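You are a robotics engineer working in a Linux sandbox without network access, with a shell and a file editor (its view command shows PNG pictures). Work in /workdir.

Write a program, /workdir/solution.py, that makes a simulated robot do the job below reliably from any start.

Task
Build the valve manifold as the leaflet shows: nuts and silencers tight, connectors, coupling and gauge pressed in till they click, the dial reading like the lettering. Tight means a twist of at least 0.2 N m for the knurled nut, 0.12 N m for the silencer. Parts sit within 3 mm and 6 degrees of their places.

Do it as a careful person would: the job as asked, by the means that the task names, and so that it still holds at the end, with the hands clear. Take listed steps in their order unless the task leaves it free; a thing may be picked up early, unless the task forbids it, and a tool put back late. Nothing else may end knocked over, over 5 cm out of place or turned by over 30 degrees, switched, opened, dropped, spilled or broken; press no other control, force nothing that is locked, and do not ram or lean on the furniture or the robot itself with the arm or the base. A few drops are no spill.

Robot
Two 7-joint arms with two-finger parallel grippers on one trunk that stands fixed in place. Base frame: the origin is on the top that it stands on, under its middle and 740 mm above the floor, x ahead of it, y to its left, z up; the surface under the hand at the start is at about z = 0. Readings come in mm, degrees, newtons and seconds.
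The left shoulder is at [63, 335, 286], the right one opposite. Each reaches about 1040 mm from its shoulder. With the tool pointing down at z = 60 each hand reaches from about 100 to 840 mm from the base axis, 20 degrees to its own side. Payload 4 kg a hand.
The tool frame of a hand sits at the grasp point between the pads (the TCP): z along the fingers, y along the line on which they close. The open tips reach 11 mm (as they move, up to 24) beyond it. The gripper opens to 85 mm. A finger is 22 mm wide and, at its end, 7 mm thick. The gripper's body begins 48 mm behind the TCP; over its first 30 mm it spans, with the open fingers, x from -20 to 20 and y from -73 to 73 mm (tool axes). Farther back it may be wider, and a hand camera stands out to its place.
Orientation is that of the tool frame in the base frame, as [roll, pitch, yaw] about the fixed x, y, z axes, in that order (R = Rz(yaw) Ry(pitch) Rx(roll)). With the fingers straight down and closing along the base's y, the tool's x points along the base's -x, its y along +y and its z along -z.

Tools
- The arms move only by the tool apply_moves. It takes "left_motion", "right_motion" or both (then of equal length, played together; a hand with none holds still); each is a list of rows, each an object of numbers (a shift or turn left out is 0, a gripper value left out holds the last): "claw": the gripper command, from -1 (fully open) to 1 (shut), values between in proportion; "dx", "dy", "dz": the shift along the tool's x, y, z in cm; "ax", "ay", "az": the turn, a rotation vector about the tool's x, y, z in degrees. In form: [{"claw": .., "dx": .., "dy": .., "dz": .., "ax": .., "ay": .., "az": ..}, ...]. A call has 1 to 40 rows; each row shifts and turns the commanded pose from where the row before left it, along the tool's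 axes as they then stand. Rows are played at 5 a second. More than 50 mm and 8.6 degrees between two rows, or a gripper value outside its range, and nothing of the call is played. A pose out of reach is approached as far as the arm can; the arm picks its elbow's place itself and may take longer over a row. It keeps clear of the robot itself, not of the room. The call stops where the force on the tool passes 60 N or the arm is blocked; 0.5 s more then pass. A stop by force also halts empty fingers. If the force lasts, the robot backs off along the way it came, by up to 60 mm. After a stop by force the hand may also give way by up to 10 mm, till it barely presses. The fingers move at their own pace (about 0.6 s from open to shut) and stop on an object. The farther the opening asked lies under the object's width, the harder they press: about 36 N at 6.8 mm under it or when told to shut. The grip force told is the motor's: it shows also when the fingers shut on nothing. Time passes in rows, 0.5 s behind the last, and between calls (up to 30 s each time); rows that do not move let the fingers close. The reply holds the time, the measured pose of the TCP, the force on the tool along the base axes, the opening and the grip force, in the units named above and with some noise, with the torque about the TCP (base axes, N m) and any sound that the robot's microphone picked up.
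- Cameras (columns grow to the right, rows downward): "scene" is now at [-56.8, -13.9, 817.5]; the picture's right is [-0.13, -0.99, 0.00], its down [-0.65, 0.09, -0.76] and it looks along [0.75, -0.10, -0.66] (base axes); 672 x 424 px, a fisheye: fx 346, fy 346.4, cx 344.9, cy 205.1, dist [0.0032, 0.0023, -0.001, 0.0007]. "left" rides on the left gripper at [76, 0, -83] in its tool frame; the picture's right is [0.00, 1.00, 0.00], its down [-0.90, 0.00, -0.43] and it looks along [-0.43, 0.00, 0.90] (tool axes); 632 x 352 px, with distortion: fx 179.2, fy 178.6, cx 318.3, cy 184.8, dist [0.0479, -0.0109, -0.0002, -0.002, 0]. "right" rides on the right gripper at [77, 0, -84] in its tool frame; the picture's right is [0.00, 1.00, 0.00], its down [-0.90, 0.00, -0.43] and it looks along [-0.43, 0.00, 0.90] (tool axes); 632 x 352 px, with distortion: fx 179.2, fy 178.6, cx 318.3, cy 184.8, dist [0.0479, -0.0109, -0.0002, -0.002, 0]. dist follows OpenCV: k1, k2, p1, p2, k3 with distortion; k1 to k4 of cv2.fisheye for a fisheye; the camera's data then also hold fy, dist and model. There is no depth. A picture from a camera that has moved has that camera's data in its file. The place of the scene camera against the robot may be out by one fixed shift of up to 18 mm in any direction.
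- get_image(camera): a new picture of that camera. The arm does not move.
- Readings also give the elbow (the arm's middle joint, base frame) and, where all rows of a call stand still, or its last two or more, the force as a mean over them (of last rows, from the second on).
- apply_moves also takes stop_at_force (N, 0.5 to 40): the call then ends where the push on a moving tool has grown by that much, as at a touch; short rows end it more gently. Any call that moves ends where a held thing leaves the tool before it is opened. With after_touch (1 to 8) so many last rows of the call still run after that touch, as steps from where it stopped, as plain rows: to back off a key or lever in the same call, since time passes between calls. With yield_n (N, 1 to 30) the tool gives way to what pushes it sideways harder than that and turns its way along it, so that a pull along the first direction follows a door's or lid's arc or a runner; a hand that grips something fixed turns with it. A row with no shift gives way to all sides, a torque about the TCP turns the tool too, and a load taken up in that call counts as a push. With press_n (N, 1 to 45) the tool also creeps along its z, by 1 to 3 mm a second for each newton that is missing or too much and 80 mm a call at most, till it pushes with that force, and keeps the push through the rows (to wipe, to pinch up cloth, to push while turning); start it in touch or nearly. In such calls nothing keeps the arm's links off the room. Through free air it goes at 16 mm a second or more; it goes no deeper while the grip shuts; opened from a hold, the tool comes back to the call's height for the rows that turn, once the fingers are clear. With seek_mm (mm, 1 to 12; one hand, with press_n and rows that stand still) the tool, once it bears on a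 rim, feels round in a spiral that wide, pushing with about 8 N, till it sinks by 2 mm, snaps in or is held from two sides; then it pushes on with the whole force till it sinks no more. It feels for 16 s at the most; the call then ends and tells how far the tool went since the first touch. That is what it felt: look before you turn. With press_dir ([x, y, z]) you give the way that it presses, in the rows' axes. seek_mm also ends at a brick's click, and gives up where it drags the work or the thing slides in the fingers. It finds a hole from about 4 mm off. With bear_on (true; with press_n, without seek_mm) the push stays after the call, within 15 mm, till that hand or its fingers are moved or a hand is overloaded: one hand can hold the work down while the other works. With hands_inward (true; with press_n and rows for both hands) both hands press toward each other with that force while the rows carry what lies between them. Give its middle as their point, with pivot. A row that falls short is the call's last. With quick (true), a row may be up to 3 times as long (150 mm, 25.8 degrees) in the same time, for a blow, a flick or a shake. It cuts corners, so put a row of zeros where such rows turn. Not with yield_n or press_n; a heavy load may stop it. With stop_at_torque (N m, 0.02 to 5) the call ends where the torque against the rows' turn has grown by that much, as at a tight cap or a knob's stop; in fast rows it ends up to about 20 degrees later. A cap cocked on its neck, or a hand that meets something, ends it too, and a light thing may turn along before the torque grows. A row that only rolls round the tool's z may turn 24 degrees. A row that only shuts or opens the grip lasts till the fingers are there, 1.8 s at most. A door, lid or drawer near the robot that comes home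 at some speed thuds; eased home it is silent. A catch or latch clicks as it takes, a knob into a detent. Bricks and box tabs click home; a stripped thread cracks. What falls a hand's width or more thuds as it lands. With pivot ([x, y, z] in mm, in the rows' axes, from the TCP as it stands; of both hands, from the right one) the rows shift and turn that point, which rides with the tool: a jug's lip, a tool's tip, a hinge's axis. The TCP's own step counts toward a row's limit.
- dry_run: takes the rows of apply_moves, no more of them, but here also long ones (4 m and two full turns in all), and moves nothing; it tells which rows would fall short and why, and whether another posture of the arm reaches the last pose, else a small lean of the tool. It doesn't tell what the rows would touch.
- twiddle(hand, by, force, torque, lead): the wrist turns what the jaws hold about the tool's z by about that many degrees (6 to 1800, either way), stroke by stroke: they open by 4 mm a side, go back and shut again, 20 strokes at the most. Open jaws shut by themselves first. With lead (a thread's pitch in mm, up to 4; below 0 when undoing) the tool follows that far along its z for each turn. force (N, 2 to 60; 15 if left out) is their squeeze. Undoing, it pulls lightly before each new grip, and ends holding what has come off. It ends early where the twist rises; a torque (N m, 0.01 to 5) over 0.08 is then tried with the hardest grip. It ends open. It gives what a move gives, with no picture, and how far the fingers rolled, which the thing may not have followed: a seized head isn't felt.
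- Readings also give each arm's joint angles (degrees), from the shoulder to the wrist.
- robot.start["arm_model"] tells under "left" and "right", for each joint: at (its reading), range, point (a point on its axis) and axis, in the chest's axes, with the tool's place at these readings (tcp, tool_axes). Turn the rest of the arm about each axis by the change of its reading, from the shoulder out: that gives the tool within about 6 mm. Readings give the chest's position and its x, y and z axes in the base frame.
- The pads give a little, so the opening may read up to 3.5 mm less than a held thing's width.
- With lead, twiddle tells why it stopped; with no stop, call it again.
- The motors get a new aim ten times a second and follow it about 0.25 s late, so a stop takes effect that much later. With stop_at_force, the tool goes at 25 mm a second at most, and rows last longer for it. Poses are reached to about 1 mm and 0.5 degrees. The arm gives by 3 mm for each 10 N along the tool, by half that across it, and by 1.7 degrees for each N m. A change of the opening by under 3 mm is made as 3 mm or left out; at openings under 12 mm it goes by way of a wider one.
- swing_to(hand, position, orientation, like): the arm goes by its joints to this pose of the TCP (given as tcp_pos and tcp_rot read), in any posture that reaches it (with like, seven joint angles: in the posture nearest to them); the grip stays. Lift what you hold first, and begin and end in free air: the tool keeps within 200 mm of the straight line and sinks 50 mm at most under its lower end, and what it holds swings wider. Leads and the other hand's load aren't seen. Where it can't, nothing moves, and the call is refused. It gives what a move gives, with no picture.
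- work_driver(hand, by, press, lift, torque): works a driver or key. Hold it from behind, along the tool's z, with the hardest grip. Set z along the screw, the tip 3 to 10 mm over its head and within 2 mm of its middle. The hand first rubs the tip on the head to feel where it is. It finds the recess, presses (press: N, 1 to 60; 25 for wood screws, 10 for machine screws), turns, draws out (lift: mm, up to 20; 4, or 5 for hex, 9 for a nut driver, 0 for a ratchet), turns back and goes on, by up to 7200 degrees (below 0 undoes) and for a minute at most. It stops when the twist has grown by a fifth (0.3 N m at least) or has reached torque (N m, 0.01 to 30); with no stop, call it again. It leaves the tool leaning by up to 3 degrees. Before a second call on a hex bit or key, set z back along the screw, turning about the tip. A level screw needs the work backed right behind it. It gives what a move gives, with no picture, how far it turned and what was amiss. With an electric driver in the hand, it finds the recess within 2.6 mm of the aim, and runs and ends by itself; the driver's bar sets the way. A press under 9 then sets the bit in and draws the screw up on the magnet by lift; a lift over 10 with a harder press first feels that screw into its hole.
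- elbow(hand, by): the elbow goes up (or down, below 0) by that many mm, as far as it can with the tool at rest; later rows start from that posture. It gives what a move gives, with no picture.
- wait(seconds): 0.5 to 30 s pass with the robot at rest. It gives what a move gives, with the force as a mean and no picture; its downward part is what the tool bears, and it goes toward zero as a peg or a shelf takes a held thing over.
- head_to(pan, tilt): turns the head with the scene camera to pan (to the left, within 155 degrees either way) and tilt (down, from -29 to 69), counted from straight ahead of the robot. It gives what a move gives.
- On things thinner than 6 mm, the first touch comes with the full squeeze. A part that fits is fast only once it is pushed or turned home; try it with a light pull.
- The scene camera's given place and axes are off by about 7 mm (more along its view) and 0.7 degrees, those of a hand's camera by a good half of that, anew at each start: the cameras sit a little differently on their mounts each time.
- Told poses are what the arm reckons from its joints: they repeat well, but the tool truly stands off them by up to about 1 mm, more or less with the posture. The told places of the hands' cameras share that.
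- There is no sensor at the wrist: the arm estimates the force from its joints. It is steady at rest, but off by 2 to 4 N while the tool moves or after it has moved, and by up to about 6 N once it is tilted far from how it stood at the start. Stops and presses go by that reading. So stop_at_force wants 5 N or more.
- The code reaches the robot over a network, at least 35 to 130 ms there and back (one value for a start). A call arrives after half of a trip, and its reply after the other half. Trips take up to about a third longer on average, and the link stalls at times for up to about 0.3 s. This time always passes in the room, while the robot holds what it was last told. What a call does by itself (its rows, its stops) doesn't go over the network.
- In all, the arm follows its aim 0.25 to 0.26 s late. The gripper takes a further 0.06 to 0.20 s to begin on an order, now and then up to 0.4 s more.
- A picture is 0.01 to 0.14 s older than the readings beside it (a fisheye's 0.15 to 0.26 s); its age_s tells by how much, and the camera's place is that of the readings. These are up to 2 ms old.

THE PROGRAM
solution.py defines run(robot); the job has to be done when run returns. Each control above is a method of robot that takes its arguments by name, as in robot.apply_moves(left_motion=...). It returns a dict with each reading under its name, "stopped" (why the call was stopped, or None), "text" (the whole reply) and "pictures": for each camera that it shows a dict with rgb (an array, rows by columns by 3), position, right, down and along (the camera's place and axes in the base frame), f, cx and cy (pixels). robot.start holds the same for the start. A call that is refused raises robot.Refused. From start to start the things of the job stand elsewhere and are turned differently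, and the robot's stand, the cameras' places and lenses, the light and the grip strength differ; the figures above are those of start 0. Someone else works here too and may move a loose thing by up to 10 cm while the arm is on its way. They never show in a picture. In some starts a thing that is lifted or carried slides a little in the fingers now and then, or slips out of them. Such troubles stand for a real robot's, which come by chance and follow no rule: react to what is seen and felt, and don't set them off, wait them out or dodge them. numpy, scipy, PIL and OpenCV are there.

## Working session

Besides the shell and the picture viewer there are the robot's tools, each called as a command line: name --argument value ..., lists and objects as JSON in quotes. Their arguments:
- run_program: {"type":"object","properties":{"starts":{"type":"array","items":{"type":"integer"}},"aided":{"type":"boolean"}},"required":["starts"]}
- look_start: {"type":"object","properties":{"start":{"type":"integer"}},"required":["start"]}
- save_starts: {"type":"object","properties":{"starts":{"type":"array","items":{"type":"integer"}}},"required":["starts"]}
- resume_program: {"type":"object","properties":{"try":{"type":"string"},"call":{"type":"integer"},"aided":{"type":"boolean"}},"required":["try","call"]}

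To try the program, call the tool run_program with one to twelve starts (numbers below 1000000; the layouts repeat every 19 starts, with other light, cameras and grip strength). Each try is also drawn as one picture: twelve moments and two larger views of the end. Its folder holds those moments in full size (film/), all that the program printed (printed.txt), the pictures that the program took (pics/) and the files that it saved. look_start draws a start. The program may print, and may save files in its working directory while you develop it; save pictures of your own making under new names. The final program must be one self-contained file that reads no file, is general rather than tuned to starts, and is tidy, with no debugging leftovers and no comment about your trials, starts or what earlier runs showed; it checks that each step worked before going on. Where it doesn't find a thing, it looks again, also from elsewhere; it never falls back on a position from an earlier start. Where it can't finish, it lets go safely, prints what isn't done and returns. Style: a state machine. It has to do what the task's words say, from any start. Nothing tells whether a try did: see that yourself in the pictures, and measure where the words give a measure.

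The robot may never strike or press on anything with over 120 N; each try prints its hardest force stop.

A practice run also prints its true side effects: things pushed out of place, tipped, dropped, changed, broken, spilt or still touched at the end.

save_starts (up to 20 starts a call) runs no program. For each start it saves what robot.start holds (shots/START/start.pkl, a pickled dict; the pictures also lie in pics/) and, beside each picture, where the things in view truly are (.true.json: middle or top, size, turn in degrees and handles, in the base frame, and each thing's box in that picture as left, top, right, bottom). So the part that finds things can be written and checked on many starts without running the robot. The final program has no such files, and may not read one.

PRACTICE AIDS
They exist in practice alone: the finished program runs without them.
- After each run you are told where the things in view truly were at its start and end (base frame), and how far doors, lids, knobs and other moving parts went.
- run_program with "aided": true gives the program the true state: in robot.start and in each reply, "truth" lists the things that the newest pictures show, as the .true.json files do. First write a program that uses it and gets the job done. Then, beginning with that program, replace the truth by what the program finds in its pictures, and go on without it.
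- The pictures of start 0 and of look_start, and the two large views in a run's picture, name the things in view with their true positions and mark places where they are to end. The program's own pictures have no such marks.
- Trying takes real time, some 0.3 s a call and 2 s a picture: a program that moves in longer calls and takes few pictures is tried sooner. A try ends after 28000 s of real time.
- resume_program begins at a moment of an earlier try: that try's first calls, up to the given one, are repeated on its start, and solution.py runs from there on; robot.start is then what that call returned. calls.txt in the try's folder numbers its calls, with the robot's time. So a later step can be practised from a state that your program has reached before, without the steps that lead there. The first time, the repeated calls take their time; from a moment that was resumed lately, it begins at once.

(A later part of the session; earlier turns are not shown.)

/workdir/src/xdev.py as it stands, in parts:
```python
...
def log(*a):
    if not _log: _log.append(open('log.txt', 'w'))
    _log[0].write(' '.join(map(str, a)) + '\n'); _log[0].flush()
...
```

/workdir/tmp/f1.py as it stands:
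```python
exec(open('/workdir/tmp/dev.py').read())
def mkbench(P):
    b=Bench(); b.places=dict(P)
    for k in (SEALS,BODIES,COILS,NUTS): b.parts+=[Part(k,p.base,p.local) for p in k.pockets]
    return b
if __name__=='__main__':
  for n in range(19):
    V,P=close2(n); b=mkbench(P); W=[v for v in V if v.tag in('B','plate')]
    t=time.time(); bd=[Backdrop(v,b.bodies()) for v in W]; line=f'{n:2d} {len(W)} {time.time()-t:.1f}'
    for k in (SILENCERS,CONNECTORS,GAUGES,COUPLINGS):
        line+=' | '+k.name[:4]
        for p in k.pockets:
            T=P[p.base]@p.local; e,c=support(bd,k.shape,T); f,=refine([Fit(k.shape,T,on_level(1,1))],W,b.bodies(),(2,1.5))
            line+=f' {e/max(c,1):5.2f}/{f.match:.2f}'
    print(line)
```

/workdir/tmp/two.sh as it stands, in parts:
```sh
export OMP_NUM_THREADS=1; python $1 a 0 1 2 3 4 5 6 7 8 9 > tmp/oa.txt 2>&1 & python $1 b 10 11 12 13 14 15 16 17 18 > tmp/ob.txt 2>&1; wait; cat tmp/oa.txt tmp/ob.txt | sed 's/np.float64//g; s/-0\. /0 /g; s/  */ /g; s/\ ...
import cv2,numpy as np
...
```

```bash
cd /workdir && cat > tmp/lg.sh <<'E'
#!/bin/sh
# lg.sh run [from] [to]  compact log
awk -v a=${2:-0} -v b=${3:-99999} '/^\[/{t=substr($1,2)+0} t>=a&&t<=b' /workdir/runs/$1*/log.txt | grep -v 'look #' | sed -e 's/ {["\x27]\(right\|left\)[ _].*//' -e 's/stopped in row [0-9]* ([a-z]* hand): //' -e 's/apply_moves //' -e 's/the force on the tool changed.* heard/force heard/' -e 's/  */ /g' -e 's/\[ /[/g' | awk '/^\[/{if(l)print l; l=$1" "$3; next} {l=l" |"$0} END{print l}' | cut -c1-${W:-420}
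E
chmod +x tmp/lg.sh; tmp/lg.sh 018_start3 90; echo; tmp/lg.sh 018_start6 90
```

```text
[127s choose | PLAN right c22 w23 seat | lean2v sl0 op14 arc(0, 168) at[357. -501. 26.] | lean0v sl0 op14 arc[-72, 48] at[355. -256. 28.] cpu1
[127s approach | part c2.5 m0.87 [0.6 -1.3 -0.4 0.1 0.4 -0. ] | part c2.0 m0.86 [0.1 -0.5 -0.5 -0.2 -0.3 0. ]
[138s grasp | feel short0.3 miss[-0. -0.]  | grip 22.6
[142s lift
[147s carry | hold [-0.3 -0.5 0.1 -0. -2.2 0. ]  | refit ld plate m0.97 d[-0.1 0.4 -0. ]
[153s insert | hold [-0.2 0.2 0.1 -0. 0.8 -0. ]  | refit ld plate m0.96 d[-0.1 -0.1 -0.1] | c71 {'stop_at_force': 7.0} z63.0 F[0.0, 0.0, -0.3] w22.6 stop:force heard:None | feel short10.1 miss[0.7 -0. ] h8.0
[159s tighten | c86 {} z63.3 F[0.4, 0.4, -1.4] w22.9 stop:the held thing left the tool; the comm heard:None
[204s release | add silencer p[355.2 -256. 28. ] yaw42.0 tilt0.0 placed
[211s verify | refit ld plate m0.89 d[-0.3 -0.6 0.1] | standing silencer c2.4 m0.80 [-0. -0.1 3.9 0. -0.2 0. ] | -> standing
[211s choose | PLAN right c21 w23 seat | lean0v sl0 op14 arc[-72, 48] at[355. -256. 28.] | lean0v sl0 op14 arc[-72, 48] at[355. -256. 28.] cpu1
[211s approach | refit ld plate m0.95 d[-0.4 0.4 -0. ] | part c2.2 m0.82 [-0.1 0.8 -0. -0. -0. 0.1] | refit ld plate m0.96 d[-0. 0. -0.] | part c2.2 m0.86 [0. 0.1 -0. -0. -0. 0. ]
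[220s grasp | feel short-0.2 miss[0. 0.]  | grip 22.9
[225s tighten | c110 twiddle {'by': 90.0, 'force': 15, 'lead': 1.4, 'torque': 0.2} z58.1 F[-0.6, -1.3, 0.2] w34.4 stop:None heard:None | c112 twiddle {'by': 90.0, 'force': 15, 'lead': 1.4, 'torque': 0.2} z56.7 F[-0.3, -0.9, -1.5] w34.4 stop:None heard:None | c114 twiddle {'by': 90.0, 'force': 15, 'lead': 1.4, 'torque': 0.2} z57.2 F[0.1, -1.1, -0.9] w33.7 stop:the twist at the wrist rose to the torque asked for heard:
[282s release | add silencer p[354.7 -255.4 28. ] yaw-137.8 tilt0.0 placed
[288s verify | refit ld plate m0.87 d[0.1 0.1 0.1] | standing silencer c1.8 m0.88 [0. 0.2 -0.1 -0.1 -0.1 -0. ] | -> HOME
[288s choose | PLAN right c39 w23 table | lean8^ sl4 op14 arc(0, 168) at[419. -403. 25.] | lean33^ sl0 op14 arc(0, 168) at[380. -67. 13.] cpu6
[288s approach | refit fittings m0.52 d[-0.2 0.9 0.2] | seek fittings m0.48 d[0.3 0.4 -0.1] | refit fittings m0.45 d[0. 0.3 -0. ] | identify silencer c2.2 m0.87 M2.87 p[419.3 -403.2 24.8] yaw174.8 tilt126.6 | add silencer p[419.3 -403.2 24.8] yaw174.8 tilt126.6 loose
[305s choose | PLAN right c26 w23 table | lean9^ sl3 op14 arc(0, 168) at[419. -403. 25.] | lean33^ sl0 op14 arc(0, 168) at[380. -93. 13.] cpu6
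[305s approach | part c2.5 m0.95 [-0.5 0.1 -0.2 0. 0.2 0. ] | part c2.5 m0.92 [-0. -0.1 0. -0.3 0.5 0. ]
[321s grasp | feel short-0.1 miss[0.1 -0.4]  | grip 22.9
[326s lift
[330s carry | hold [0.1 -0.7 -0.1 -0. 1. 0. ] 
[334s insert | hold [-0.1 -0. 0.1 0. 0.3 -0. ]  | c147 {'stop_at_force': 7.0} z31.3 F[-0.2, 1.4, 2.1] w22.9 stop:force heard:None | feel short2.2 miss[0.2 0.1] h0.5
[341s release | add silencer p[380.4 -93.9 13.8] yaw-0.1 tilt102.0 loose
[345s choose | PLAN right c7 w23 table | lean3^ sl0 op14 arc(0, 168) at[380. -94. 14.] | lean3^ sl0 op14 arc(0, 168) at[93. 140. 13.] cpu10
[345s approach | identify silencer c2.5 m0.90 M3.39 p[377.8 -93.5 13.3] yaw177.2 tilt102.0 | add silencer p[377.8 -93.5 13.3] yaw177.2 tilt102.0 loose
[369s choose | PLAN right c6 w23 table | lean3^ sl0 op14 arc(0, 168) at[378. -94. 13.] | lean3^ sl0 op14 arc(0, 168) at[92. 133. 13.] cpu9
[369s approach | part c2.5 m0.97 [-0.2 -0. 0.1 -0. 0.2 0.1] | part c2.4 m0.98 [-0.3 -0. 0.1 -0. 0.7 0.1]
[385s grasp | feel short-0.0 miss[-0. -0.1]  | grip 22.9
[390s lift
[395s carry | hold [-0.1 0.3 0.3 -0. -0.4 0. ] 
[398s insert | hold [-0. -0. 0.2 0. 0.8 -0. ]  | feel short1.1 miss[0.3 0.4] h-0.7
[405s release | add silencer p[92.1 133.5 12.7] yaw59.9 tilt101.9 loose
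[409s choose | PLAN right c6 w23 table | lean3^ sl0 op14 arc(0, 168) at[92. 134. 13.] | lean3^ sl0 op14 arc(0, 168) at[373. -92. 13.] cpu4
[409s approach | identify silencer c2.3 m0.94 M3.28 p[91.2 132.9 12.6] yaw-122.1 tilt102.6 | add silencer p[91.2 132.9 12.6] yaw-122.1 tilt102.6 loose
[426s choose | PLAN right c12 w23 table | lean6v sl5 op14 arc(0, 168) at[91. 133. 13.] | lean3v sl0 op14 arc(0, 168) at[392. -73. 13.] cpu5
[426s approach | part c2.1 m0.96 [0.8 -0. -0.3 -0.1 -1.2 -0.3] | part c1.8 m0.90 [-0.2 -0.1 0.4 0. 0.2 0. ]
[440s grasp | feel short-0.4 miss[0.3 -0.4]  | grip 22.9
[445s lift
[449s carry | hold [-0.6 -0.8 -0.1 0. -0.8 0. ] 
[456s insert | hold [0.1 -0.2 -0. 0. 0.1 -0. ]  | feel short1.0 miss[-0.7 -0. ] h-0.6
[463s release | add silencer p[391.4 -73.3 12.7] yaw119.9 tilt101.8 loose
[467s choose | PLAN right c6 w23 table | lean3v sl0 op14 arc(0, 168) at[391. -73. 13.] | lean3v sl0 op14 arc(0, 168) at[92. 147. 13.] cpu7
[467s approach | identify silencer c2.3 m0.92 M3.01 p[391.9 -72.7 12.6] yaw-61.1 tilt101.7 | add silencer p[391.9 -72.7 12.6] yaw-61.1 tilt101.7 loose
[485s choose | PLAN right c15 w23 table | lean7v sl6 op14 arc(0, 168) at[392. -73. 13.] | lean3v sl0 op14 arc(0, 168) at[73. 152. 13.] cpu8
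[485s approach | part c2.0 m0.89 [0. -0. 0.2 -0. 0. 0. ] | part c1.7 m0.87 [-0.2 -0. 0.2 -0. 0. 0. ]
[505s grasp | feel short0.1 miss[-0.2 -0.7]  | grip 22.9
[510s lift
[514s carry | c239 swing_to {} z152.5 F[0.1, -0.9, -2.3] w0.0 stop:stopped (right hand): the held thing left the tool; the commanded pose heard:thud {'stopped (right hand)': 'the held thing left the tool; the commanded pose is now the measured one'} |!! Setback in carry: stopped (right hand): the held thing left the tool; the commanded pose is now the measured one
[517s recover
[517s choose
[517s search | identify silencer c2.3 m0.94 M3.23 p[11.7 96.1 13.3] yaw-89.4 tilt102.0 | identify silencer c0.8 m0.11 M0.62 p[97.2 24.7 34.6] yaw23.9 tilt155.0 | identify silencer c0.5 m0.21 M0.43 p[93.7 -6.5 13.3] yaw-62.6 tilt102.0 | add silencer p[11.7 96.1 13.3] yaw-89.4 tilt102.0 loose
[528s choose | PLAN right c13 w23 table | lean18^ sl0 op14 arc(0, 168) at[12. 96. 13.] | lean18^ sl0 op14 arc(0, 168) at[92. 147. 13.] cpu5
[528s approach | identify silencer c2.0 m0.89 M2.71 p[11.3 96. 13.3] yaw-88.8 tilt102.0 | add silencer p[11.3 96. 13.3] yaw-88.8 tilt102.0 loose | identify coupling c1.0 m0.07 M0.84 p[-56.2 89.9 24.9] yaw-134.8 tilt147.3 | identify coupling c1.0 m0.09 M0.82 p[-55.5 117. 24.2] yaw-119.3 tilt143.6 | identify coupling c1.0 m0.08 M0.89 p[-55.3 71.3 24.8] yaw-121.4 tilt146.0
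[553s choose | PLAN right c13 w23 table | lean18v sl0 op14 arc(0, 168) at[11. 96. 13.] | lean18v sl0 op14 arc(0, 168) at[92. 147. 13.] cpu5
[553s approach | part c1.4 m0.86 [0.5 -0. 0.1 -0. 0.3 0.1] | part c1.2 m0.86 [0. -0.1 0.2 -0. 0. 0. ]
[568s grasp | feel short-0.7 miss[-0.2 0. ]  | grip 22.9
[572s lift
[577s carry | hold [0.3 -0.6 0.1 0. -0.6 0. ] 
[580s insert | hold [-0.2 -0.3 -0.1 -0. 0.7 -0. ]  | feel short1.7 miss[0.4 0.4] h-0.1
[586s release | add silencer p[91.8 147.5 13.3] yaw119.9 tilt102.0 loose
[591s choose | PLAN right c12 w23 table | lean18v sl0 op14 arc(0, 168) at[92. 147. 13.] | lean18v sl0 op14 arc(0, 168) at[392. -73. 13.] cpu7
[591s approach | identify silencer c2.1 m0.93 M2.98 p[92.6 147.3 13.3] yaw-59.4 tilt102.0 | add silencer p[92.6 147.3 13.3] yaw-59.4 tilt102.0 loose
[613s choose | PLAN right c13 w23 table | lean18^ sl0 op14 arc(0, 168) at[93. 147. 13.] | lean18^ sl0 op14 arc(0, 168) at[373. -92. 13.] cpu6
[613s approach | part c2.2 m0.87 [0.2 -0.1 0.3 -0. -1. -0.2] | part c2.4 m0.91 [-0.9 0.1 -0.4 -0. 1.4 0.3]
[628s grasp | feel short-0.6 miss[-0.2 -0.3]  | grip 22.6
[633s lift | c302 {} z143.0 F[-1.7, -0.4, -1.0] w0.0 stop:the held thing left the tool; the comma heard:None |!! Setback in lift: the held thing left the tool; the commanded pose is now the measured one
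[637s recover
[637s choose
[637s search | seek ld plate m0.95 d[-0.2 1.7 0.3] | seek ld plate m0.95 d[0. 0. 0.] | seek ld plate m0.91 d[-0. -3.5 0.1] | seek ld plate m0.86 d[3.1 1.7 -0.2] | seek ld plate m0.79 d[-1. -1.1 0.2] | seek ld plate m0.95 d[0. -0. 0.] | seek ld plate m0.94 d[-0.1 -0. -0.1] | seek ld plate m0.93 d[0.2 -0. 0. ] | seek ld plate m0.89 d[-0.1 0.1 -0. ] | calibrate m0.94 [-0.8 0. -2.8 0.1 -0.2 -0. ] | identify silencer c2.4
[691s choose | PLAN left c26 w23 table | lean33v sl0 op14 arc(0, 168) at[114. 132. 13.] | lean33v sl0 op14 arc(0, 168) at[372. -53. 13.] cpu7
[691s approach | identify silencer c2.3 m0.91 M3.03 p[113.7 132. 13.3] yaw-111.2 tilt102.0 | add silencer p[113.7 132. 13.3] yaw-111.2 tilt102.0 loose
[712s choose
[712s finish |!! Not done: 1 x silencer |!! Not done: 3 x seal plate |!! Not done: 3 x valve body |!! Not done: 3 x coil |!! Not done: 3 x knurled nut |!! Not done: 3 x connector |!! Not done: 1 x gauge |!! Not done: 1 x coupling |END 721.4

[125s grasp | feel short0.1 miss[-0.4 -0.3]  | grip 22.8
[130s lift
[134s carry | hold [-0.3 0.4 0.2 -0. -1.4 -0. ]  | refit ld plate m0.97 d[-0.2 0. -0. ]
[139s insert | hold [0.3 -0.2 0.1 -0. 0. 0. ]  | refit ld plate m0.96 d[-0.1 -0. 0. ] | c68 {'stop_at_force': 7.0} z60.6 F[-1.6, 0.4, 1.1] w22.8 stop:force heard:None | feel short8.1 miss[-0.1 0. ] h5.6
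[145s tighten | c89 twiddle {'by': 90.0, 'force': 15, 'lead': 1.4, 'torque': 0.2} z60.5 F[0.2, 1.2, 0.9] w33.7 stop:None heard:None | c91 twiddle {'by': 90.0, 'force': 15, 'lead': 1.4, 'torque': 0.2} z55.1 F[0.4, 1.3, 0.1] w34.3 stop:None heard:None | c93 twiddle {'by': 90.0, 'force': 15, 'lead': 1.4, 'torque': 0.2} z55.3 F[-0.9, 1.9, -0.1] w34.3 stop:None heard:None | c95 twiddle {'by': 90.0, 'force': 15, 'lead': 1.
[251s release | add silencer p[443. 411.7 28. ] yaw-131.9 tilt0.0 placed
[255s verify | refit ld plate m0.93 d[-0.2 0.2 0.1] | standing silencer c1.2 m0.80 [-0.4 -0.2 -0. -0.1 0. 0. ] | -> HOME
[255s choose | PLAN left c21 w23 seat | lean0v sl0 op14 arc(0, 168) at[296. 72. 23.] | lean0v sl0 op14 arc[-48, 72] at[455. 190. 28.] cpu2
[255s approach | refit fittings m0.97 d[-0. 0. 0.] | part c2.4 m0.69 [-0.3 0.1 0. -0. -0. 0. ] | refit fittings m0.95 d[0.1 0.1 -0. ] | part c2.1 m0.82 [0. 0.2 -0. -0. -0. 0. ]
[265s grasp | feel short0.2 miss[-0.5 0.3]  | grip 22.8
[270s lift
[274s carry | hold [-0.3 0.7 0.3 0.1 -1.2 -0. ]  | refit ld plate m0.93 d[0.5 -0.2 -0. ]
[279s insert | hold [-0. -0.1 0.1 0. 0.3 -0. ]  | refit ld plate m0.92 d[0.2 -0. 0.1] | c121 {'stop_at_force': 7.0} z61.6 F[-1.4, 0.3, 0.4] w22.8 stop:force heard:None | feel short7.7 miss[-0.7 -0.6] h6.0
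[285s tighten | c142 twiddle {'by': 90.0, 'force': 15, 'lead': 1.4, 'torque': 0.2} z61.4 F[0.2, 0.4, -0.8] w34.3 stop:None heard:None | c144 twiddle {'by': 90.0, 'force': 15, 'lead': 1.4, 'torque': 0.2} z56.4 F[-0.2, 0.7, -0.7] w34.3 stop:None heard:None | c146 twiddle {'by': 90.0, 'force': 15, 'lead': 1.4, 'torque': 0.2} z56.4 F[0.2, 0.7, -0.1] w34.3 stop:None heard:None | c148 twiddle {'by': 90.0, 'force': 15, 'lea
[390s release | add silencer p[455.3 191. 28. ] yaw-176.7 tilt0.0 placed
[396s verify | refit ld plate m0.88 d[-0.7 0. -0.2] | standing silencer c1.8 m0.82 [0.1 0. -0.1 -0.3 -0. -0. ] | -> HOME
[396s choose | PLAN left c37 w42 seat | lean0^ sl0 op14 arc(0, 168) at[619. 602. 29.] | lean0v sl0 op14 arc(0, 168) at[460. 243. 32.] cpu8
[396s approach | refit ve parts m0.93 d[0.2 -0.3 -0.1] | part c2.7 m0.92 [-0.3 0.1 -0. 0. 0. 0. ] | refit ve parts m0.93 d[0. -0. 0.] | part c2.8 m0.97 [-0.1 -0. -0. -0. 0. 0.1]
[412s grasp | feel short0.0 miss[-0. 0.2]  | grip 42.2
[417s lift
[421s carry | hold [0.6 0.4 -0. 0.1 11.3 -0.1]  | refit ld plate m0.91 d[0.5 0.2 0. ]
[428s rethink
[428s carry | hold [-1.2 -0.4 -0.1 0.1 -11.7 -0.1]  | refit ve parts m0.93 d[-0.2 0.2 -0. ]
[435s rethink
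[435s carry | hold [0. -0.1 0.1 0. -0.1 0. ]  | refit ve parts m0.95 d[0.2 0. 0. ]
[438s insert | hold [-0.4 -0.4 0. 0.1 0. -0.1]  | refit ve parts m0.92 d[-0.1 -0. -0. ] | feel short2.2 miss[-0. 0.1] h-0.0
[444s release | add seal plate p[618.8 602.2 29. ] yaw-128.7 tilt0.0 placed
[449s verify | refit ve parts m0.90 d[0.1 0.2 -0.1] | standing seal plate c2.8 m1.00 [0. -0. -0.6 0. 0.1 -0.1] | -> standing
[449s choose | PLAN left c37 w42 seat | lean0^ sl0 op14 arc(0, 168) at[619. 602. 28.] | lean0v sl0 op14 arc(0, 168) at[460. 244. 32.] cpu8
[449s approach | refit ve parts m0.93 d[-0.2 -0.5 0.1] | part c2.8 m0.86 [-0.3 0.3 -0. 0. -0. -0.6] | refit ve parts m0.89 d[0.2 0.1 0. ] | part c2.8 m0.99 [0. 0. 0. -0. 0. 0.2]
[461s grasp | feel short0.3 miss[-0.1 0.1]  | grip 42.2
[466s lift
[470s carry | hold [0.9 0.4 0.5 0. 11.9 0. ]  | refit ld plate m0.91 d[0.1 -0.1 0. ]
[476s rethink
[476s carry | hold [0.1 0.1 0.1 0. 0.2 0. ]  | refit ld plate m0.91 d[-0.2 0.3 -0.1]
[479s insert | hold [0.3 0.2 0.1 0. -0. -0. ]  | refit ld plate m0.91 d[-0.1 0.1 -0. ] | feel short1.5 miss[0.3 0.5] h-0.5
[487s release | add seal plate p[456.5 301.5 28. ] yaw93.1 tilt0.0 placed
[491s verify | refit ld plate m0.89 d[-0.2 0.1 -0. ] | standing seal plate c2.4 m0.97 [0.1 0.1 -0.5 0.1 0.2 -0.6] | -> HOME
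[491s choose | PLAN left c37 w42 seat | lean0v sl0 op14 arc(0, 168) at[581. 555. 29.] | lean0v sl0 op14 arc(0, 168) at[460. 243. 32.] cpu4
[491s approach | refit ve parts m0.92 d[0. 0.1 0. ] | part c2.8 m0.89 [-0.2 0.3 -0. -0. 0. -0.1] | refit ve parts m0.88 d[-0.1 -0.1 -0. ] | part c2.8 m0.96 [-0.1 -0. -0. -0. 0. 0. ]
[504s grasp | feel short-0.0 miss[0.3 -0.3]  | grip 42.2
[509s lift
[514s carry | hold [-1.2 0.7 1.7 -0. -5.5 0. ]  | refit ld plate m0.85 d[0.6 -0.4 0. ]
[520s rethink
[520s carry | hold [0.4 0. 0.2 -0. 0.3 0. ]  | refit ld plate m0.91 d[-0.4 0. -0. ]
[523s insert | hold [0.5 0.1 0.3 -0. 15.9 0.1]  | refit ld plate m0.91 d[0.2 0. 0. ]
[526s rethink
[526s carry | hold [0.1 -0.1 -0. -0.1 -0.2 0.1]  | refit ld plate m0.90 d[-0.4 0.5 -0. ]
[529s insert | hold [0.1 -0.1 0.1 -0. -0.1 0. ]  | refit ld plate m0.91 d[0.1 -0.1 0. ] | feel short0.7 miss[0.1 0.8] h-1.5
[536s release | add seal plate p[453.3 359.3 28. ] yaw93.1 tilt0.0 placed
[541s verify | refit ld plate m0.93 d[-0.1 0.1 -0. ] | standing seal plate c2.5 m0.99 [0.3 -0.2 -0.7 0.1 0.2 -0.4] | -> HOME
[541s choose | PLAN left c37 w42 seat | lean0v sl0 op14 arc(0, 168) at[543. 507. 29.] | lean0v sl0 op14 arc(0, 168) at[459. 243. 32.] cpu1
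[541s approach | refit ve parts m0.89 d[0.2 -0. -0.1] | part c2.7 m0.95 [-0. 0.2 -0. 0. 0. 0. ] | refit ve parts m0.83 d[-0.1 0.1 0. ] | part c2.7 m0.97 [0.1 0. -0. -0. 0. -0.1]
[552s grasp | feel short-0.2 miss[0.1 -0.5]  | grip 42.2
[556s lift
[560s carry | hold [-0.3 0.5 0.1 0.1 0.7 -0.1]  | refit ld plate m0.85 d[-0.1 -0.5 0. ]
[567s insert | hold [-0.3 0.5 0.1 0.1 0.3 -0.1]  | refit ld plate m0.87 d[0.2 0.1 0. ] | feel short0.6 miss[-0.1 -0.2] h-1.4
[574s release | add seal plate p[459.9 243.4 28. ] yaw93.1 tilt0.0 placed
[579s verify | refit ld plate m0.88 d[-0. -0. -0.] | standing seal plate c2.4 m0.98 [-0.1 -0.6 -1.1 0.1 0.2 -0.1] | -> HOME
[579s choose | PLAN left c26 w52 seat | lean0v sl0 op14 arc(0, 168) at[643. 505. 22.] | lean0v sl0 op14 arc(0, 168) at[460. 243. 32.] cpu10
[579s approach | refit ve parts m0.96 d[-0. -0.3 -0. ] | part c1.9 m0.95 [0.1 -0. -0. 0. -0. 0.3] | refit ve parts m0.94 d[0. 0.1 -0. ] | part c1.9 m0.95 [0. -0. -0. -0. -0. -0.1]
[599s grasp | feel short0.4 miss[0.2 -0.1]  | grip 52.0
[604s lift
[609s carry | hold [-0.8 1.1 1.1 0.1 0.9 0. ]  | refit ld plate m0.82 d[-0. 0. 0.]
[616s insert | hold [-0.7 -0.4 0.4 0. -0. 0. ]  | refit ld plate m0.85 d[0. 0. 0.] | c297 {'stop_at_force': 7.0} z58.6 F[0.9, 4.7, 1.6] w52.0 stop:force heard:None | feel short0.7 miss[-0.4 1. ] h-1.3
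[624s release | add valve body p[459.9 243.4 32. ] yaw93.1 tilt0.0 placed
[628s verify | refit ld plate m0.88 d[0.2 -0.1 -0.1] | standing valve body c1.7 m0.84 [-0. 0. -1.3 -0.1 0.1 -0.4] | -> HOME
[628s choose | PLAN left c26 w52 seat | lean0v sl0 op14 arc(0, 168) at[605. 457. 22.] | lean0v sl0 op14 arc(0, 168) at[457. 302. 32.] cpu5
[628s approach | refit ve parts m0.94 d[-0.4 0.1 0. ] | part c1.9 m0.95 [0.2 -0.2 -0. 0. -0. 0.1] | refit ve parts m0.90 d[0.1 0.2 -0. ] | part c1.9 m0.94 [0.1 0.1 -0. -0. 0. 0. ]
[643s grasp | feel short-0.2 miss[-0.2 0.3]  | grip 52.0
[648s lift | c313 {'stop_at_force': 20} z86.3 F[0.2, 1.4, -1.0] w22.4 stop:the held thing left the tool; the comman heard:None |!! Setback in lift: the held thing left the tool; the commanded pose is now the measured one
[650s recover
[652s choose
[652s search | refit ld plate m0.88 d[0.3 0.3 0.2] | refit ve parts m0.93 d[-0.1 -0.4 -0.1] | add valve body p[603.6 458.6 21.4] yaw-129.0 tilt1.3 placed
[664s choose | PLAN left c37 w32 seat | lean31v sl0 op14 arc(0, 168) at[604. 459. 21.] | lean30v sl0 op14 arc(0, 168) at[457. 302. 32.] cpu6
[664s approach | refit ve parts m0.91 d[-0.1 0.3 -0. ] | part c0.7 m0.84 [-0.2 -0.2 0. 0. -0. -0.7] | refit ve parts m0.89 d[-0.1 -0. -0. ] | part c0.5 m0.85 [-0. 0.1 -0. -0. 0. 0.2]
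[684s grasp | feel short0.1 miss[-0.3 0.1]  | grip 32.0
[689s lift
[693s carry | hold [-1. 0. -0.1 0. 0.6 0. ]  | refit ld plate m0.92 d[-0.8 -0.5 -0.2]
[699s insert | hold [-0.4 -0.2 0.4 0. 0.5 0.1]  | refit ld plate m0.86 d[0.1 -0.1 0. ] | c344 {'stop_at_force': 7.0} z59.8 F[-0.8, 1.2, -0.8] w32.0 stop:force heard:None | feel short1.4 miss[-0.5 -0.1] h-0.4
[707s release | add valve body p[457.1 301.1 32. ] yaw93.1 tilt0.0 placed
[712s verify | refit ld plate m0.80 d[-0.1 -0. 0. ] | standing valve body c1.3 m0.81 [-0.1 0.5 -1. -0.2 0.1 0.3] | -> HOME
[712s choose
[712s finish |!! Not done: 1 x valve body |!! Not done: 3 x coil |!! Not done: 3 x knurled nut |!! Not done: 3 x connector |!! Not done: 1 x gauge |!! Not done: 1 x coupling |END 716.3
```

```bash
cd /workdir && tmp/lg.sh 018_start4 90
```

```text
[115s grasp | feel short-0.9 miss[0.2 -0. ]  | grip 22.8
[120s lift
[124s carry | hold [-0.6 -0.3 0.1 0.1 -1. 0. ]  | refit ld plate m0.91 d[-0.2 0.5 0.1]
[128s insert | hold [0.4 0. 0.1 0. -0.2 0. ]  | refit ld plate m0.87 d[0.1 0.1 -0. ] | c65 {'stop_at_force': 7.0} z61.0 F[-0.5, 1.4, 1.3] w22.8 stop:force heard:None | feel short8.0 miss[0.7 0.3] h6.2
[134s tighten | c86 twiddle {'by': 90.0, 'force': 15, 'lead': 1.4, 'torque': 0.2} z60.7 F[-0.4, -0.7, -0.6] w34.5 stop:None heard:None | c88 twiddle {'by': 90.0, 'force': 15, 'lead': 1.4, 'torque': 0.2} z55.3 F[0.6, 1.0, -1.5] w34.5 stop:None heard:None | c90 twiddle {'by': 90.0, 'force': 15, 'lead': 1.4, 'torque': 0.2} z55.3 F[-1.5, 0.5, 0.3] w34.5 stop:None heard:None | c92 twiddle {'by': 90.0, 'force': 15, 'lead':
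[239s release | add silencer p[535.5 346.7 27.9] yaw-55.4 tilt0.0 placed
[244s verify | refit ld plate m0.89 d[-0.6 0.5 -0.1] | standing silencer c2.2 m0.83 [0.3 0.2 -0.1 -0.1 0.2 0. ] | -> HOME
[244s choose | PLAN left c165 w44 table | lean14^ sl13 op14 arc(0, 168) at[181. -55. 13.] | lean12^ sl12 op14 arc(0, 168) at[460. -93. 13.] cpu14
[244s approach | refit fittings m0.88 d[0.4 1.4 0.1] | identify silencer c2.5 m0.86 M3.39 p[182.9 -55.2 12.4] yaw51.3 tilt101.9 | add silencer p[182.9 -55.2 12.4] yaw51.3 tilt101.9 loose
[272s choose | PLAN right c187 w44 table | lean12v sl12 op14 arc(0, 168) at[183. -55. 12.] | lean12v sl12 op14 arc(0, 168) at[33. 160. 13.] cpu4
[272s approach | seek ld plate m0.92 d[-0.5 -1.9 0.2] | seek ld plate m0.92 d[-0.1 -0. -0. ] | seek ld plate m0.83 d[0.8 1.9 0.1] | seek ld plate m0.47 d[-5.1 18.5 -0.1] | seek ld plate m0.76 d[2.8 -19.9 -0.1] | seek ld plate m0.92 d[-0.7 0.2 0. ] | seek ld plate m0.88 d[-2.2 -0.2 0.1] | seek ld plate m0.46 d[1.6 12.1 0.1] | seek ld plate m0.90 d[1.8 -12.2 -0.3] | calibrate m0.72 [-6. -5.9 -4.6 -0.8 1.1 -1.4] | refit
[330s choose | PLAN right c0 w0 table | lean0v sl0 op0 arcNone at[184. -58. 13.] | lean0v sl0 op0 arcNone at[149. -87. 13.] cpu3
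[330s approach | grip 0.0 | part c1.7 m0.39 [-0.7 0. 0.2 0. 0.5 -0.1] | part c1.8 m0.41 [-0.6 -0.2 -0.9 0. -0.4 0.1]
[353s drag | c133 {'stop_at_force': 5.0} z48.4 F[-1.2, -0.3, 1.0] w0.0 stop:force heard:None | feel short5.2 miss[0.1 0.6]  | c134 {'press_n': 7.0} z32.9 F[1.2, 0.4, 0.9] w0.0 stop:None heard:None
[362s choose | PLAN right c84 w23 pocket | lean42v sl0 op14 arc(0, 168) at[159. -78. 13.] | lean60^ sl0 op14 arc(0, 168) at[297. 66. 25.] cpu0
[362s approach | refit fittings m0.27 d[0.6 -0.9 0. ] | seek fittings m0.64 d[-3.4 -3.1 0.1] | refit fittings m0.73 d[-0.2 -0.5 0.1] | identify silencer c2.4 m0.77 M2.74 p[173.4 -60.2 9.1] yaw60.6 tilt102.6 | add silencer p[173.4 -60.2 9.1] yaw60.6 tilt102.6 loose
[373s choose | PLAN left c154 w23 table | lean15^ sl14 op10 arc(0, 168) at[173. -60. 9.] | lean3^ sl0 op14 arc(0, 168) at[440. -93. 13.] cpu6
[373s approach | refit fittings m0.31 d[-0. 0.2 -0.1] | seek fittings m0.94 d[1.9 7.1 -1.9] | refit fittings m0.94 d[0. 0. -0.] | identify silencer c2.4 m0.94 M3.42 p[175.2 -62.6 13.3] yaw60.4 tilt102.0 | add silencer p[175.2 -62.6 13.3] yaw60.4 tilt102.0 loose
[400s choose | PLAN left c125 w23 table | lean15^ sl15 op7 arc(0, 168) at[175. -63. 13.] | lean3^ sl0 op14 arc(0, 168) at[460. -93. 13.] cpu18
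[400s approach | part c2.4 m0.96 [-0. 0. -0. 0.1 0.2 0.1] | part c2.3 m0.91 [-0.4 0.1 -0. -0.1 -0.2 -0. ]
[429s grasp | feel short-0.3 miss[-0.1 0.5]  | grip 22.8
[433s lift
[438s carry | hold [-0.4 -0.6 0.1 -0. -0.3 0. ] 
[448s insert | hold [-0.4 -0.4 0.1 -0. 0.5 0. ]  | feel short1.3 miss[0.6 -0.5] h-0.4
[454s release | add silencer p[460.4 -93.9 13. ] yaw-0.0 tilt101.8 loose
[459s choose | PLAN left c79 w23 pocket | lean42v sl0 op14 arc(0, 168) at[460. -94. 13.] | lean60^ sl0 op14 arc(0, 168) at[300. 63. 25.] cpu1
[459s approach | identify silencer c2.3 m0.84 M3.16 p[460. -93.4 13.3] yaw-179.5 tilt102.0 | add silencer p[460. -93.4 13.3] yaw-179.5 tilt102.0 loose
[471s choose | PLAN left c69 w23 pocket | lean42v sl0 op14 arc(0, 168) at[460. -93. 13.] | lean60^ sl0 op14 arc(0, 168) at[300. 63. 25.] cpu1
[471s approach | part c2.7 m0.91 [-0.9 -0.1 0.4 -0. 2.5 0.5] | part c2.3 m0.84 [-0.2 -0. 0.1 -0. 0.5 0.1]
[482s grasp | feel short-0.4 miss[0.3 -0.1]  | grip 22.5
[487s lift
[491s carry | hold [-0.1 -0.2 0. 0. 0.6 0. ]  | refit fittings m0.96 d[-0.2 -0.4 -0. ]
[505s insert | hold [-0.2 -0.2 0. 0. -0.4 0.1]  | refit fittings m0.92 d[-0.2 -0.3 0. ] | feel short0.9 miss[-0.3 0.6] h-1.3
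[510s release | add silencer p[300.1 64.1 21.9] yaw122.4 tilt0.0 placed
[515s verify | refit fittings m0.92 d[0.1 0.1 0. ] | standing silencer c2.2 m0.95 [-0. 0.5 0.3 -0.3 -0. 0. ] | -> standing
[515s choose | PLAN left c30 w23 seat | lean0v sl0 op14 arc(0, 168) at[300. 64. 22.] | lean0v sl0 op14 arc[-36, 84] at[314. 328. 28.] cpu2
[515s approach | refit fittings m0.91 d[0.8 -0.9 0.1] | part c2.6 m0.87 [-0.2 -0.6 -0. 0. -0. 0.1] | refit fittings m0.90 d[0. 0. 0.] | part c2.7 m0.86 [-0. 0. -0. 0. -0. 0.2]
[525s grasp | feel short-0.4 miss[-0.1 -0.1]  | grip 22.5
[530s lift
[534s carry | hold [-1. -0.1 2.6 -0. -0.8 -0. ]  | refit ld plate m0.96 d[0.1 -3. -1.6] | seek ld plate m0.94 d[0.1 -0. -0. ] | refit ld plate m0.95 d[-0. 0. 0.]
[544s insert | hold [-0.4 0. -0. 0. 0. -0. ]  | refit ld plate m0.95 d[-0.1 0. -0. ] | c236 {'stop_at_force': 7.0} z62.5 F[-0.4, -0.8, 0.9] w22.5 stop:force heard:None | feel short8.2 miss[-0.3 0.1] h5.6
[550s tighten | c257 twiddle {'by': 90.0, 'force': 15, 'lead': 1.4, 'torque': 0.2} z65.0 F[-1.2, 0.6, -0.1] w34.5 stop:None heard:None | c259 twiddle {'by': 90.0, 'force': 15, 'lead': 1.4, 'torque': 0.2} z58.3 F[-0.9, -1.4, -1.2] w34.5 stop:None heard:None | c261 twiddle {'by': 90.0, 'force': 15, 'lead': 1.4, 'torque': 0.2} z56.3 F[1.1, 0.5, 0.1] w34.5 stop:None heard:None | c263 twiddle {'by': 90.0, 'force': 15, 'le
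[655s release | add silencer p[314.7 327.9 28. ] yaw-70.4 tilt0.0 placed
[660s verify | refit ld plate m0.93 d[-0.2 0.5 -0.2] | standing silencer c1.7 m0.87 [-0.1 -0.4 0.2 -0. -0.1 -0.1] | -> HOME
[660s choose | PLAN left c39 w42 seat | lean0v sl0 op14 arc(0, 168) at[541. 528. 29.] | lean0v sl0 op14 arc(0, 168) at[368. 325. 31.] cpu6
[660s approach | refit ve parts m0.95 d[0.7 -0.9 -0. ] | part c2.7 m1.00 [0.3 0.1 0. 0. 0. -0.1] | refit ve parts m0.94 d[-0. 0. -0.] | part c2.6 m1.00 [-0.1 0.1 -0. 0. -0. -0.2]
[679s grasp | feel short-0.3 miss[0.2 -0. ]  | grip 42.0
[685s lift
[689s carry | hold [-0.1 0. 1.2 0.1 11.9 -0.2]  | refit ld plate m0.94 d[0.3 0.2 0. ]
[698s rethink
[698s carry | hold [0.2 -0.1 0.1 0.1 -0.2 -0.1]  | refit ld plate m0.94 d[0.2 0.2 -0. ]
[701s insert | hold [-0.2 0.1 0.1 0.1 0.1 -0.1]  | refit ld plate m0.94 d[-0.1 -0.1 -0. ] | feel short1.1 miss[-0.2 -0.5] h-1.2
[709s release | add seal plate p[368.1 325.2 27.9] yaw4.4 tilt0.0 placed
[713s verify | refit ld plate m0.92 d[0. 0.1 0. ] | standing seal plate c2.1 m0.98 [-0.3 -0.5 -0.3 -0. -0.1 -0.6] | -> HOME
[713s choose
[713s finish |!! Not done: 2 x seal plate |!! Not done: 3 x valve body |!! Not done: 3 x coil |!! Not done: 3 x knurled nut |!! Not done: 3 x connector |!! Not done: 1 x gauge |!! Not done: 1 x coupling |END 717.6
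```

```bash
cd /workdir && cat tmp/p0.py tmp/p2.py; head -c 1500 runs/018_start3/calls.txt; echo; tail -5 runs/018_start3/calls.txt | cut -c1-300; ls runs/018_start3; du -sh runs/018_start3; df -h /workdir | tail -1; grep -n 'add\|loose\|pocket\|missing' runs/018_start3/log.txt | head -24
```

```text
exec(open('/workdir/tmp/f1.py').read().split("if __name__")[0])
KEEP={**pickle.load(open('/workdir/tmp/partsa.pkl','rb')),**pickle.load(open('/workdir/tmp/partsb.pkl','rb'))}
inv={v:k for k,v in NAMES.items()}
def world(n):
    V,P=close2(n); b=Bench(); b.places=dict(P); b.parts=[Part(KINDS[k],inv.get(base),T) for k,base,T in KEEP[n]]
    return b,V
def world(n):
    V,P=close2(n); b=Bench(); b.places=dict(P); b.parts=[]
    for k,base,T in KEEP[n]:
        kind=KINDS[k]; pl=[p for p in kind.pockets if base and np.allclose(p.local,T)]
        b.parts.append(Part(kind,inv.get(base),T,pl[0] if pl else None))
    return b,V
def parked(b,arm):
    sp=Space(arm,b.bodies(),np.array([[0,0,-5000,1.]]),np.zeros(7)); opts=[]
    work=np.array([b.places[f][:3,3] for f in (PLATE,VALVE_TRAY,FITTING_TRAY)])
    for az in range(-80,81,10):
        q=sp.outward(az,250,380)
        if q is not None and sp.arm_clearance([q],finger_balls(85))>45: opts.append((-np.linalg.norm(work-forward(arm,q)[1],axis=1).min(),az,q))
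    return min(opts)[2]
def limbs(arm,q): return np.r_[link_balls(arm,q),hand_balls(forward(arm,q)[2],85)]
def dst(s):
    t=s.tool; return f"lean{angle_between(t[:3,2],-UP):.0f}{'^' if t[2,0]>0 else 'v'} sl{math.degrees(math.asin(abs(t[2,1]))):.0f} op{s.opening-s.hold.width:.0f}"+(f' arc{s.arc}' if s.arc!=(0,168) else '')+('' if min(s.empty.direction[2],s.loaded.direction[2])>.99 else ' slanted')
exec(open('/workdir/tmp/p0.py').read())
import collections
def why(tab,n=300):
    C=collections.Counter(); idx=np.argwhere(np.isfinite(tab.costs)); np.random.seed(0); np.random.shuffle(idx)
    for h,k in idx[:n]:
        hold=tab.holds[h]; place,T,_=tab.options[k]; tool=T@hold.tool
        r='room' if tab.space.room(tool,hold.width,0.)<.3 else 'self' if not hold.is_possible else 'ik' if joints_for(tab.space.arm,tool) is None else 'post' if not tab.space.postures([tool]) else 'open' if tab.space.room(tool,hold.width+7)<.4 else 'ok' if tab.examine(hold,place,T)[1] else 'way'
        C[r]+=1
    return len(idx),dict(C)
if __name__=='__main__':
    b,V=world(0); Q={a:parked(b,a) for a in ARMS}
    def mk(p,a):
        o=ARMS[1-ARMS.index(a)]; return Planner(b,Space(a,b.bodies(p),limbs(o,Q[o]),Q[a]),p.kind)
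    for k in KINDS: print(k.name,len(holds_of(k)),sum(h.is_straight for h in holds_of(k)),sum(h.is_possible for h in holds_of(k)))
    p=[p for p in b.parts if p.kind is SILENCERS][0]; pl=mk(p,'right'); H=holds_of(SILENCERS)
    print(why(pl.taking(H,Place(None,p.local),p.local)),why(pl.putting(H,SILENCERS.pockets)),why(pl.putting([h for h in H if h.is_straight],SILENCERS.seats),60))
    p=[p for p in b.parts if p.kind is GAUGES][0]; pl=mk(p,'right'); H=[h.rolled(r) for h in holds_of(GAUGES) if h.is_straight for r in ROLLS]
    print(why(pl.taking(H,p.place,b.pose(p))),why(pl.putting(H,GAUGES.seats)))
1 0.8 s apply_moves
2 14.3 s swing_to
3 15.4 s apply_moves
4 22.2 s swing_to
5 23.5 s head_to
6 24.5 s wait
7 24.6 s get_image
8 26.1 s head_to
9 27.2 s wait
10 27.2 s get_image
11 28.8 s head_to
12 29.8 s wait
13 29.9 s get_image
14 45.5 s swing_to
15 46.3 s apply_moves
16 48.3 s swing_to
17 49.0 s apply_moves
18 49.0 s get_image
19 52.9 s swing_to
20 53.6 s apply_moves
21 53.6 s get_image
22 58.6 s swing_to
23 63.8 s swing_to
24 64.5 s apply_moves
25 64.6 s get_image
26 68.2 s swing_to
27 69.0 s apply_moves
28 69.0 s get_image
29 75.0 s swing_to
30 75.7 s apply_moves
31 75.8 s get_image
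32 77.4 s swing_to
33 78.2 s apply_moves
34 78.2 s get_image
35 80.1 s swing_to
36 80.9 s apply_moves
37 80.9 s get_image
38 83.0 s swing_to
39 83.7 s apply_moves
40 83.8 s get_image
41 85.8 s swing_to
42 86.6 s apply_moves
43 86.7 s get_image
44 117.4 s apply_moves
45 119.1 s swing_to
46 119.8 s apply_moves
47 119.9 s get_image
48 126.6 s swing_to
49 127.3 s apply_moves
50 127.3 s get_image
51 132.8 s apply_moves
52 135.3 s swing_to
53 136.1 s apply_moves
54 136.1 s get_image
55 137.1 s apply_moves
56 137.9 s apply_moves
57 137.9 s get_image
58 138.8 s apply_moves
59 141.3 s apply_moves
60 142.5 s apply_moves
61 145.0 s apply_moves
62 145.8 s apply_moves
63 147.0 s apply_moves
64 152.7 s swing_to
65 153.4 s apply_moves
66 153.4 s get_image
67 156.0 s apply_moves
68 156.7 s apply_moves
69 156.8 s get_image
70 157.7 s apply_moves
71 158.9 s apply_moves
72 160.6 s apply_moves
73 163.9 s apply_
327 706.2 s get_image
328 711.2 s swing_to
329 711.9 s apply_moves
330 712.0 s get_image
331 721.4 s swing_to
calls.txt
film
film.png
log.txt
pics
printed.txt
shots.pkl
solution.py
49M	runs/018_start3
/dev/vda        252G  2.5G   79G   4% /
47:    add silencer p[ 419.1 -403.4   25.4] yaw176.9 tilt127.7 loose
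48:    add connector p[ 464.3 -411.    12. ] yaw-79.0 tilt90.0 loose
49:    add silencer p[ 356.6 -500.2   24.8] yaw15.4 tilt1.6 loose
50:    add gauge p[ 480.4 -568.5   20.1] yaw92.8 tilt90.0 loose
51:    add connector p[ 293.5 -560.6   49. ] yaw89.8 tilt180.0 loose
52:    add connector p[ 294.4 -501.4   49.7] yaw88.1 tilt175.6 loose
58:   silencer loose p[ 419.1 -403.4   25.4] yaw176.9 tilt127.7
59:   connector loose p[ 464.3 -411.    12. ] yaw-79.0 tilt90.0
60:   silencer loose p[ 356.6 -500.2   24.8] yaw15.4 tilt1.6
61:   gauge loose p[ 480.4 -568.5   20.1] yaw92.8 tilt90.0
62:   connector loose p[ 293.5 -560.6   49. ] yaw89.8 tilt180.0
63:   connector loose p[ 294.4 -501.4   49.7] yaw88.1 tilt175.6
64:   missing ['coupling']
74:    add silencer p[ 356.8 -500.6   26. ] yaw-5.1 tilt2.4 loose
99:    add silencer p[ 355.2 -256.    28. ] yaw42.0 tilt0.0 placed
122:    add silencer p[ 354.7 -255.4   28. ] yaw-137.8 tilt0.0 placed
137:    add silencer p[ 419.3 -403.2   24.8] yaw174.8 tilt126.6 loose
158:    add silencer p[380.4 -93.9  13.8] yaw-0.1 tilt102.0 loose
166:    add silencer p[377.8 -93.5  13.3] yaw177.2 tilt102.0 loose
186:    add silencer p[ 92.1 133.5  12.7] yaw59.9 tilt101.9 loose
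194:    add silencer p[ 91.2 132.9  12.6] yaw-122.1 tilt102.6 loose
214:    add silencer p[391.4 -73.3  12.7] yaw119.9 tilt101.8 loose
222:    add silencer p[391.9 -72.7  12.6] yaw-61.1 tilt101.7 loose
245:    add silencer p[11.7 96.1 13.3] yaw-89.4 tilt102.0 loose
```

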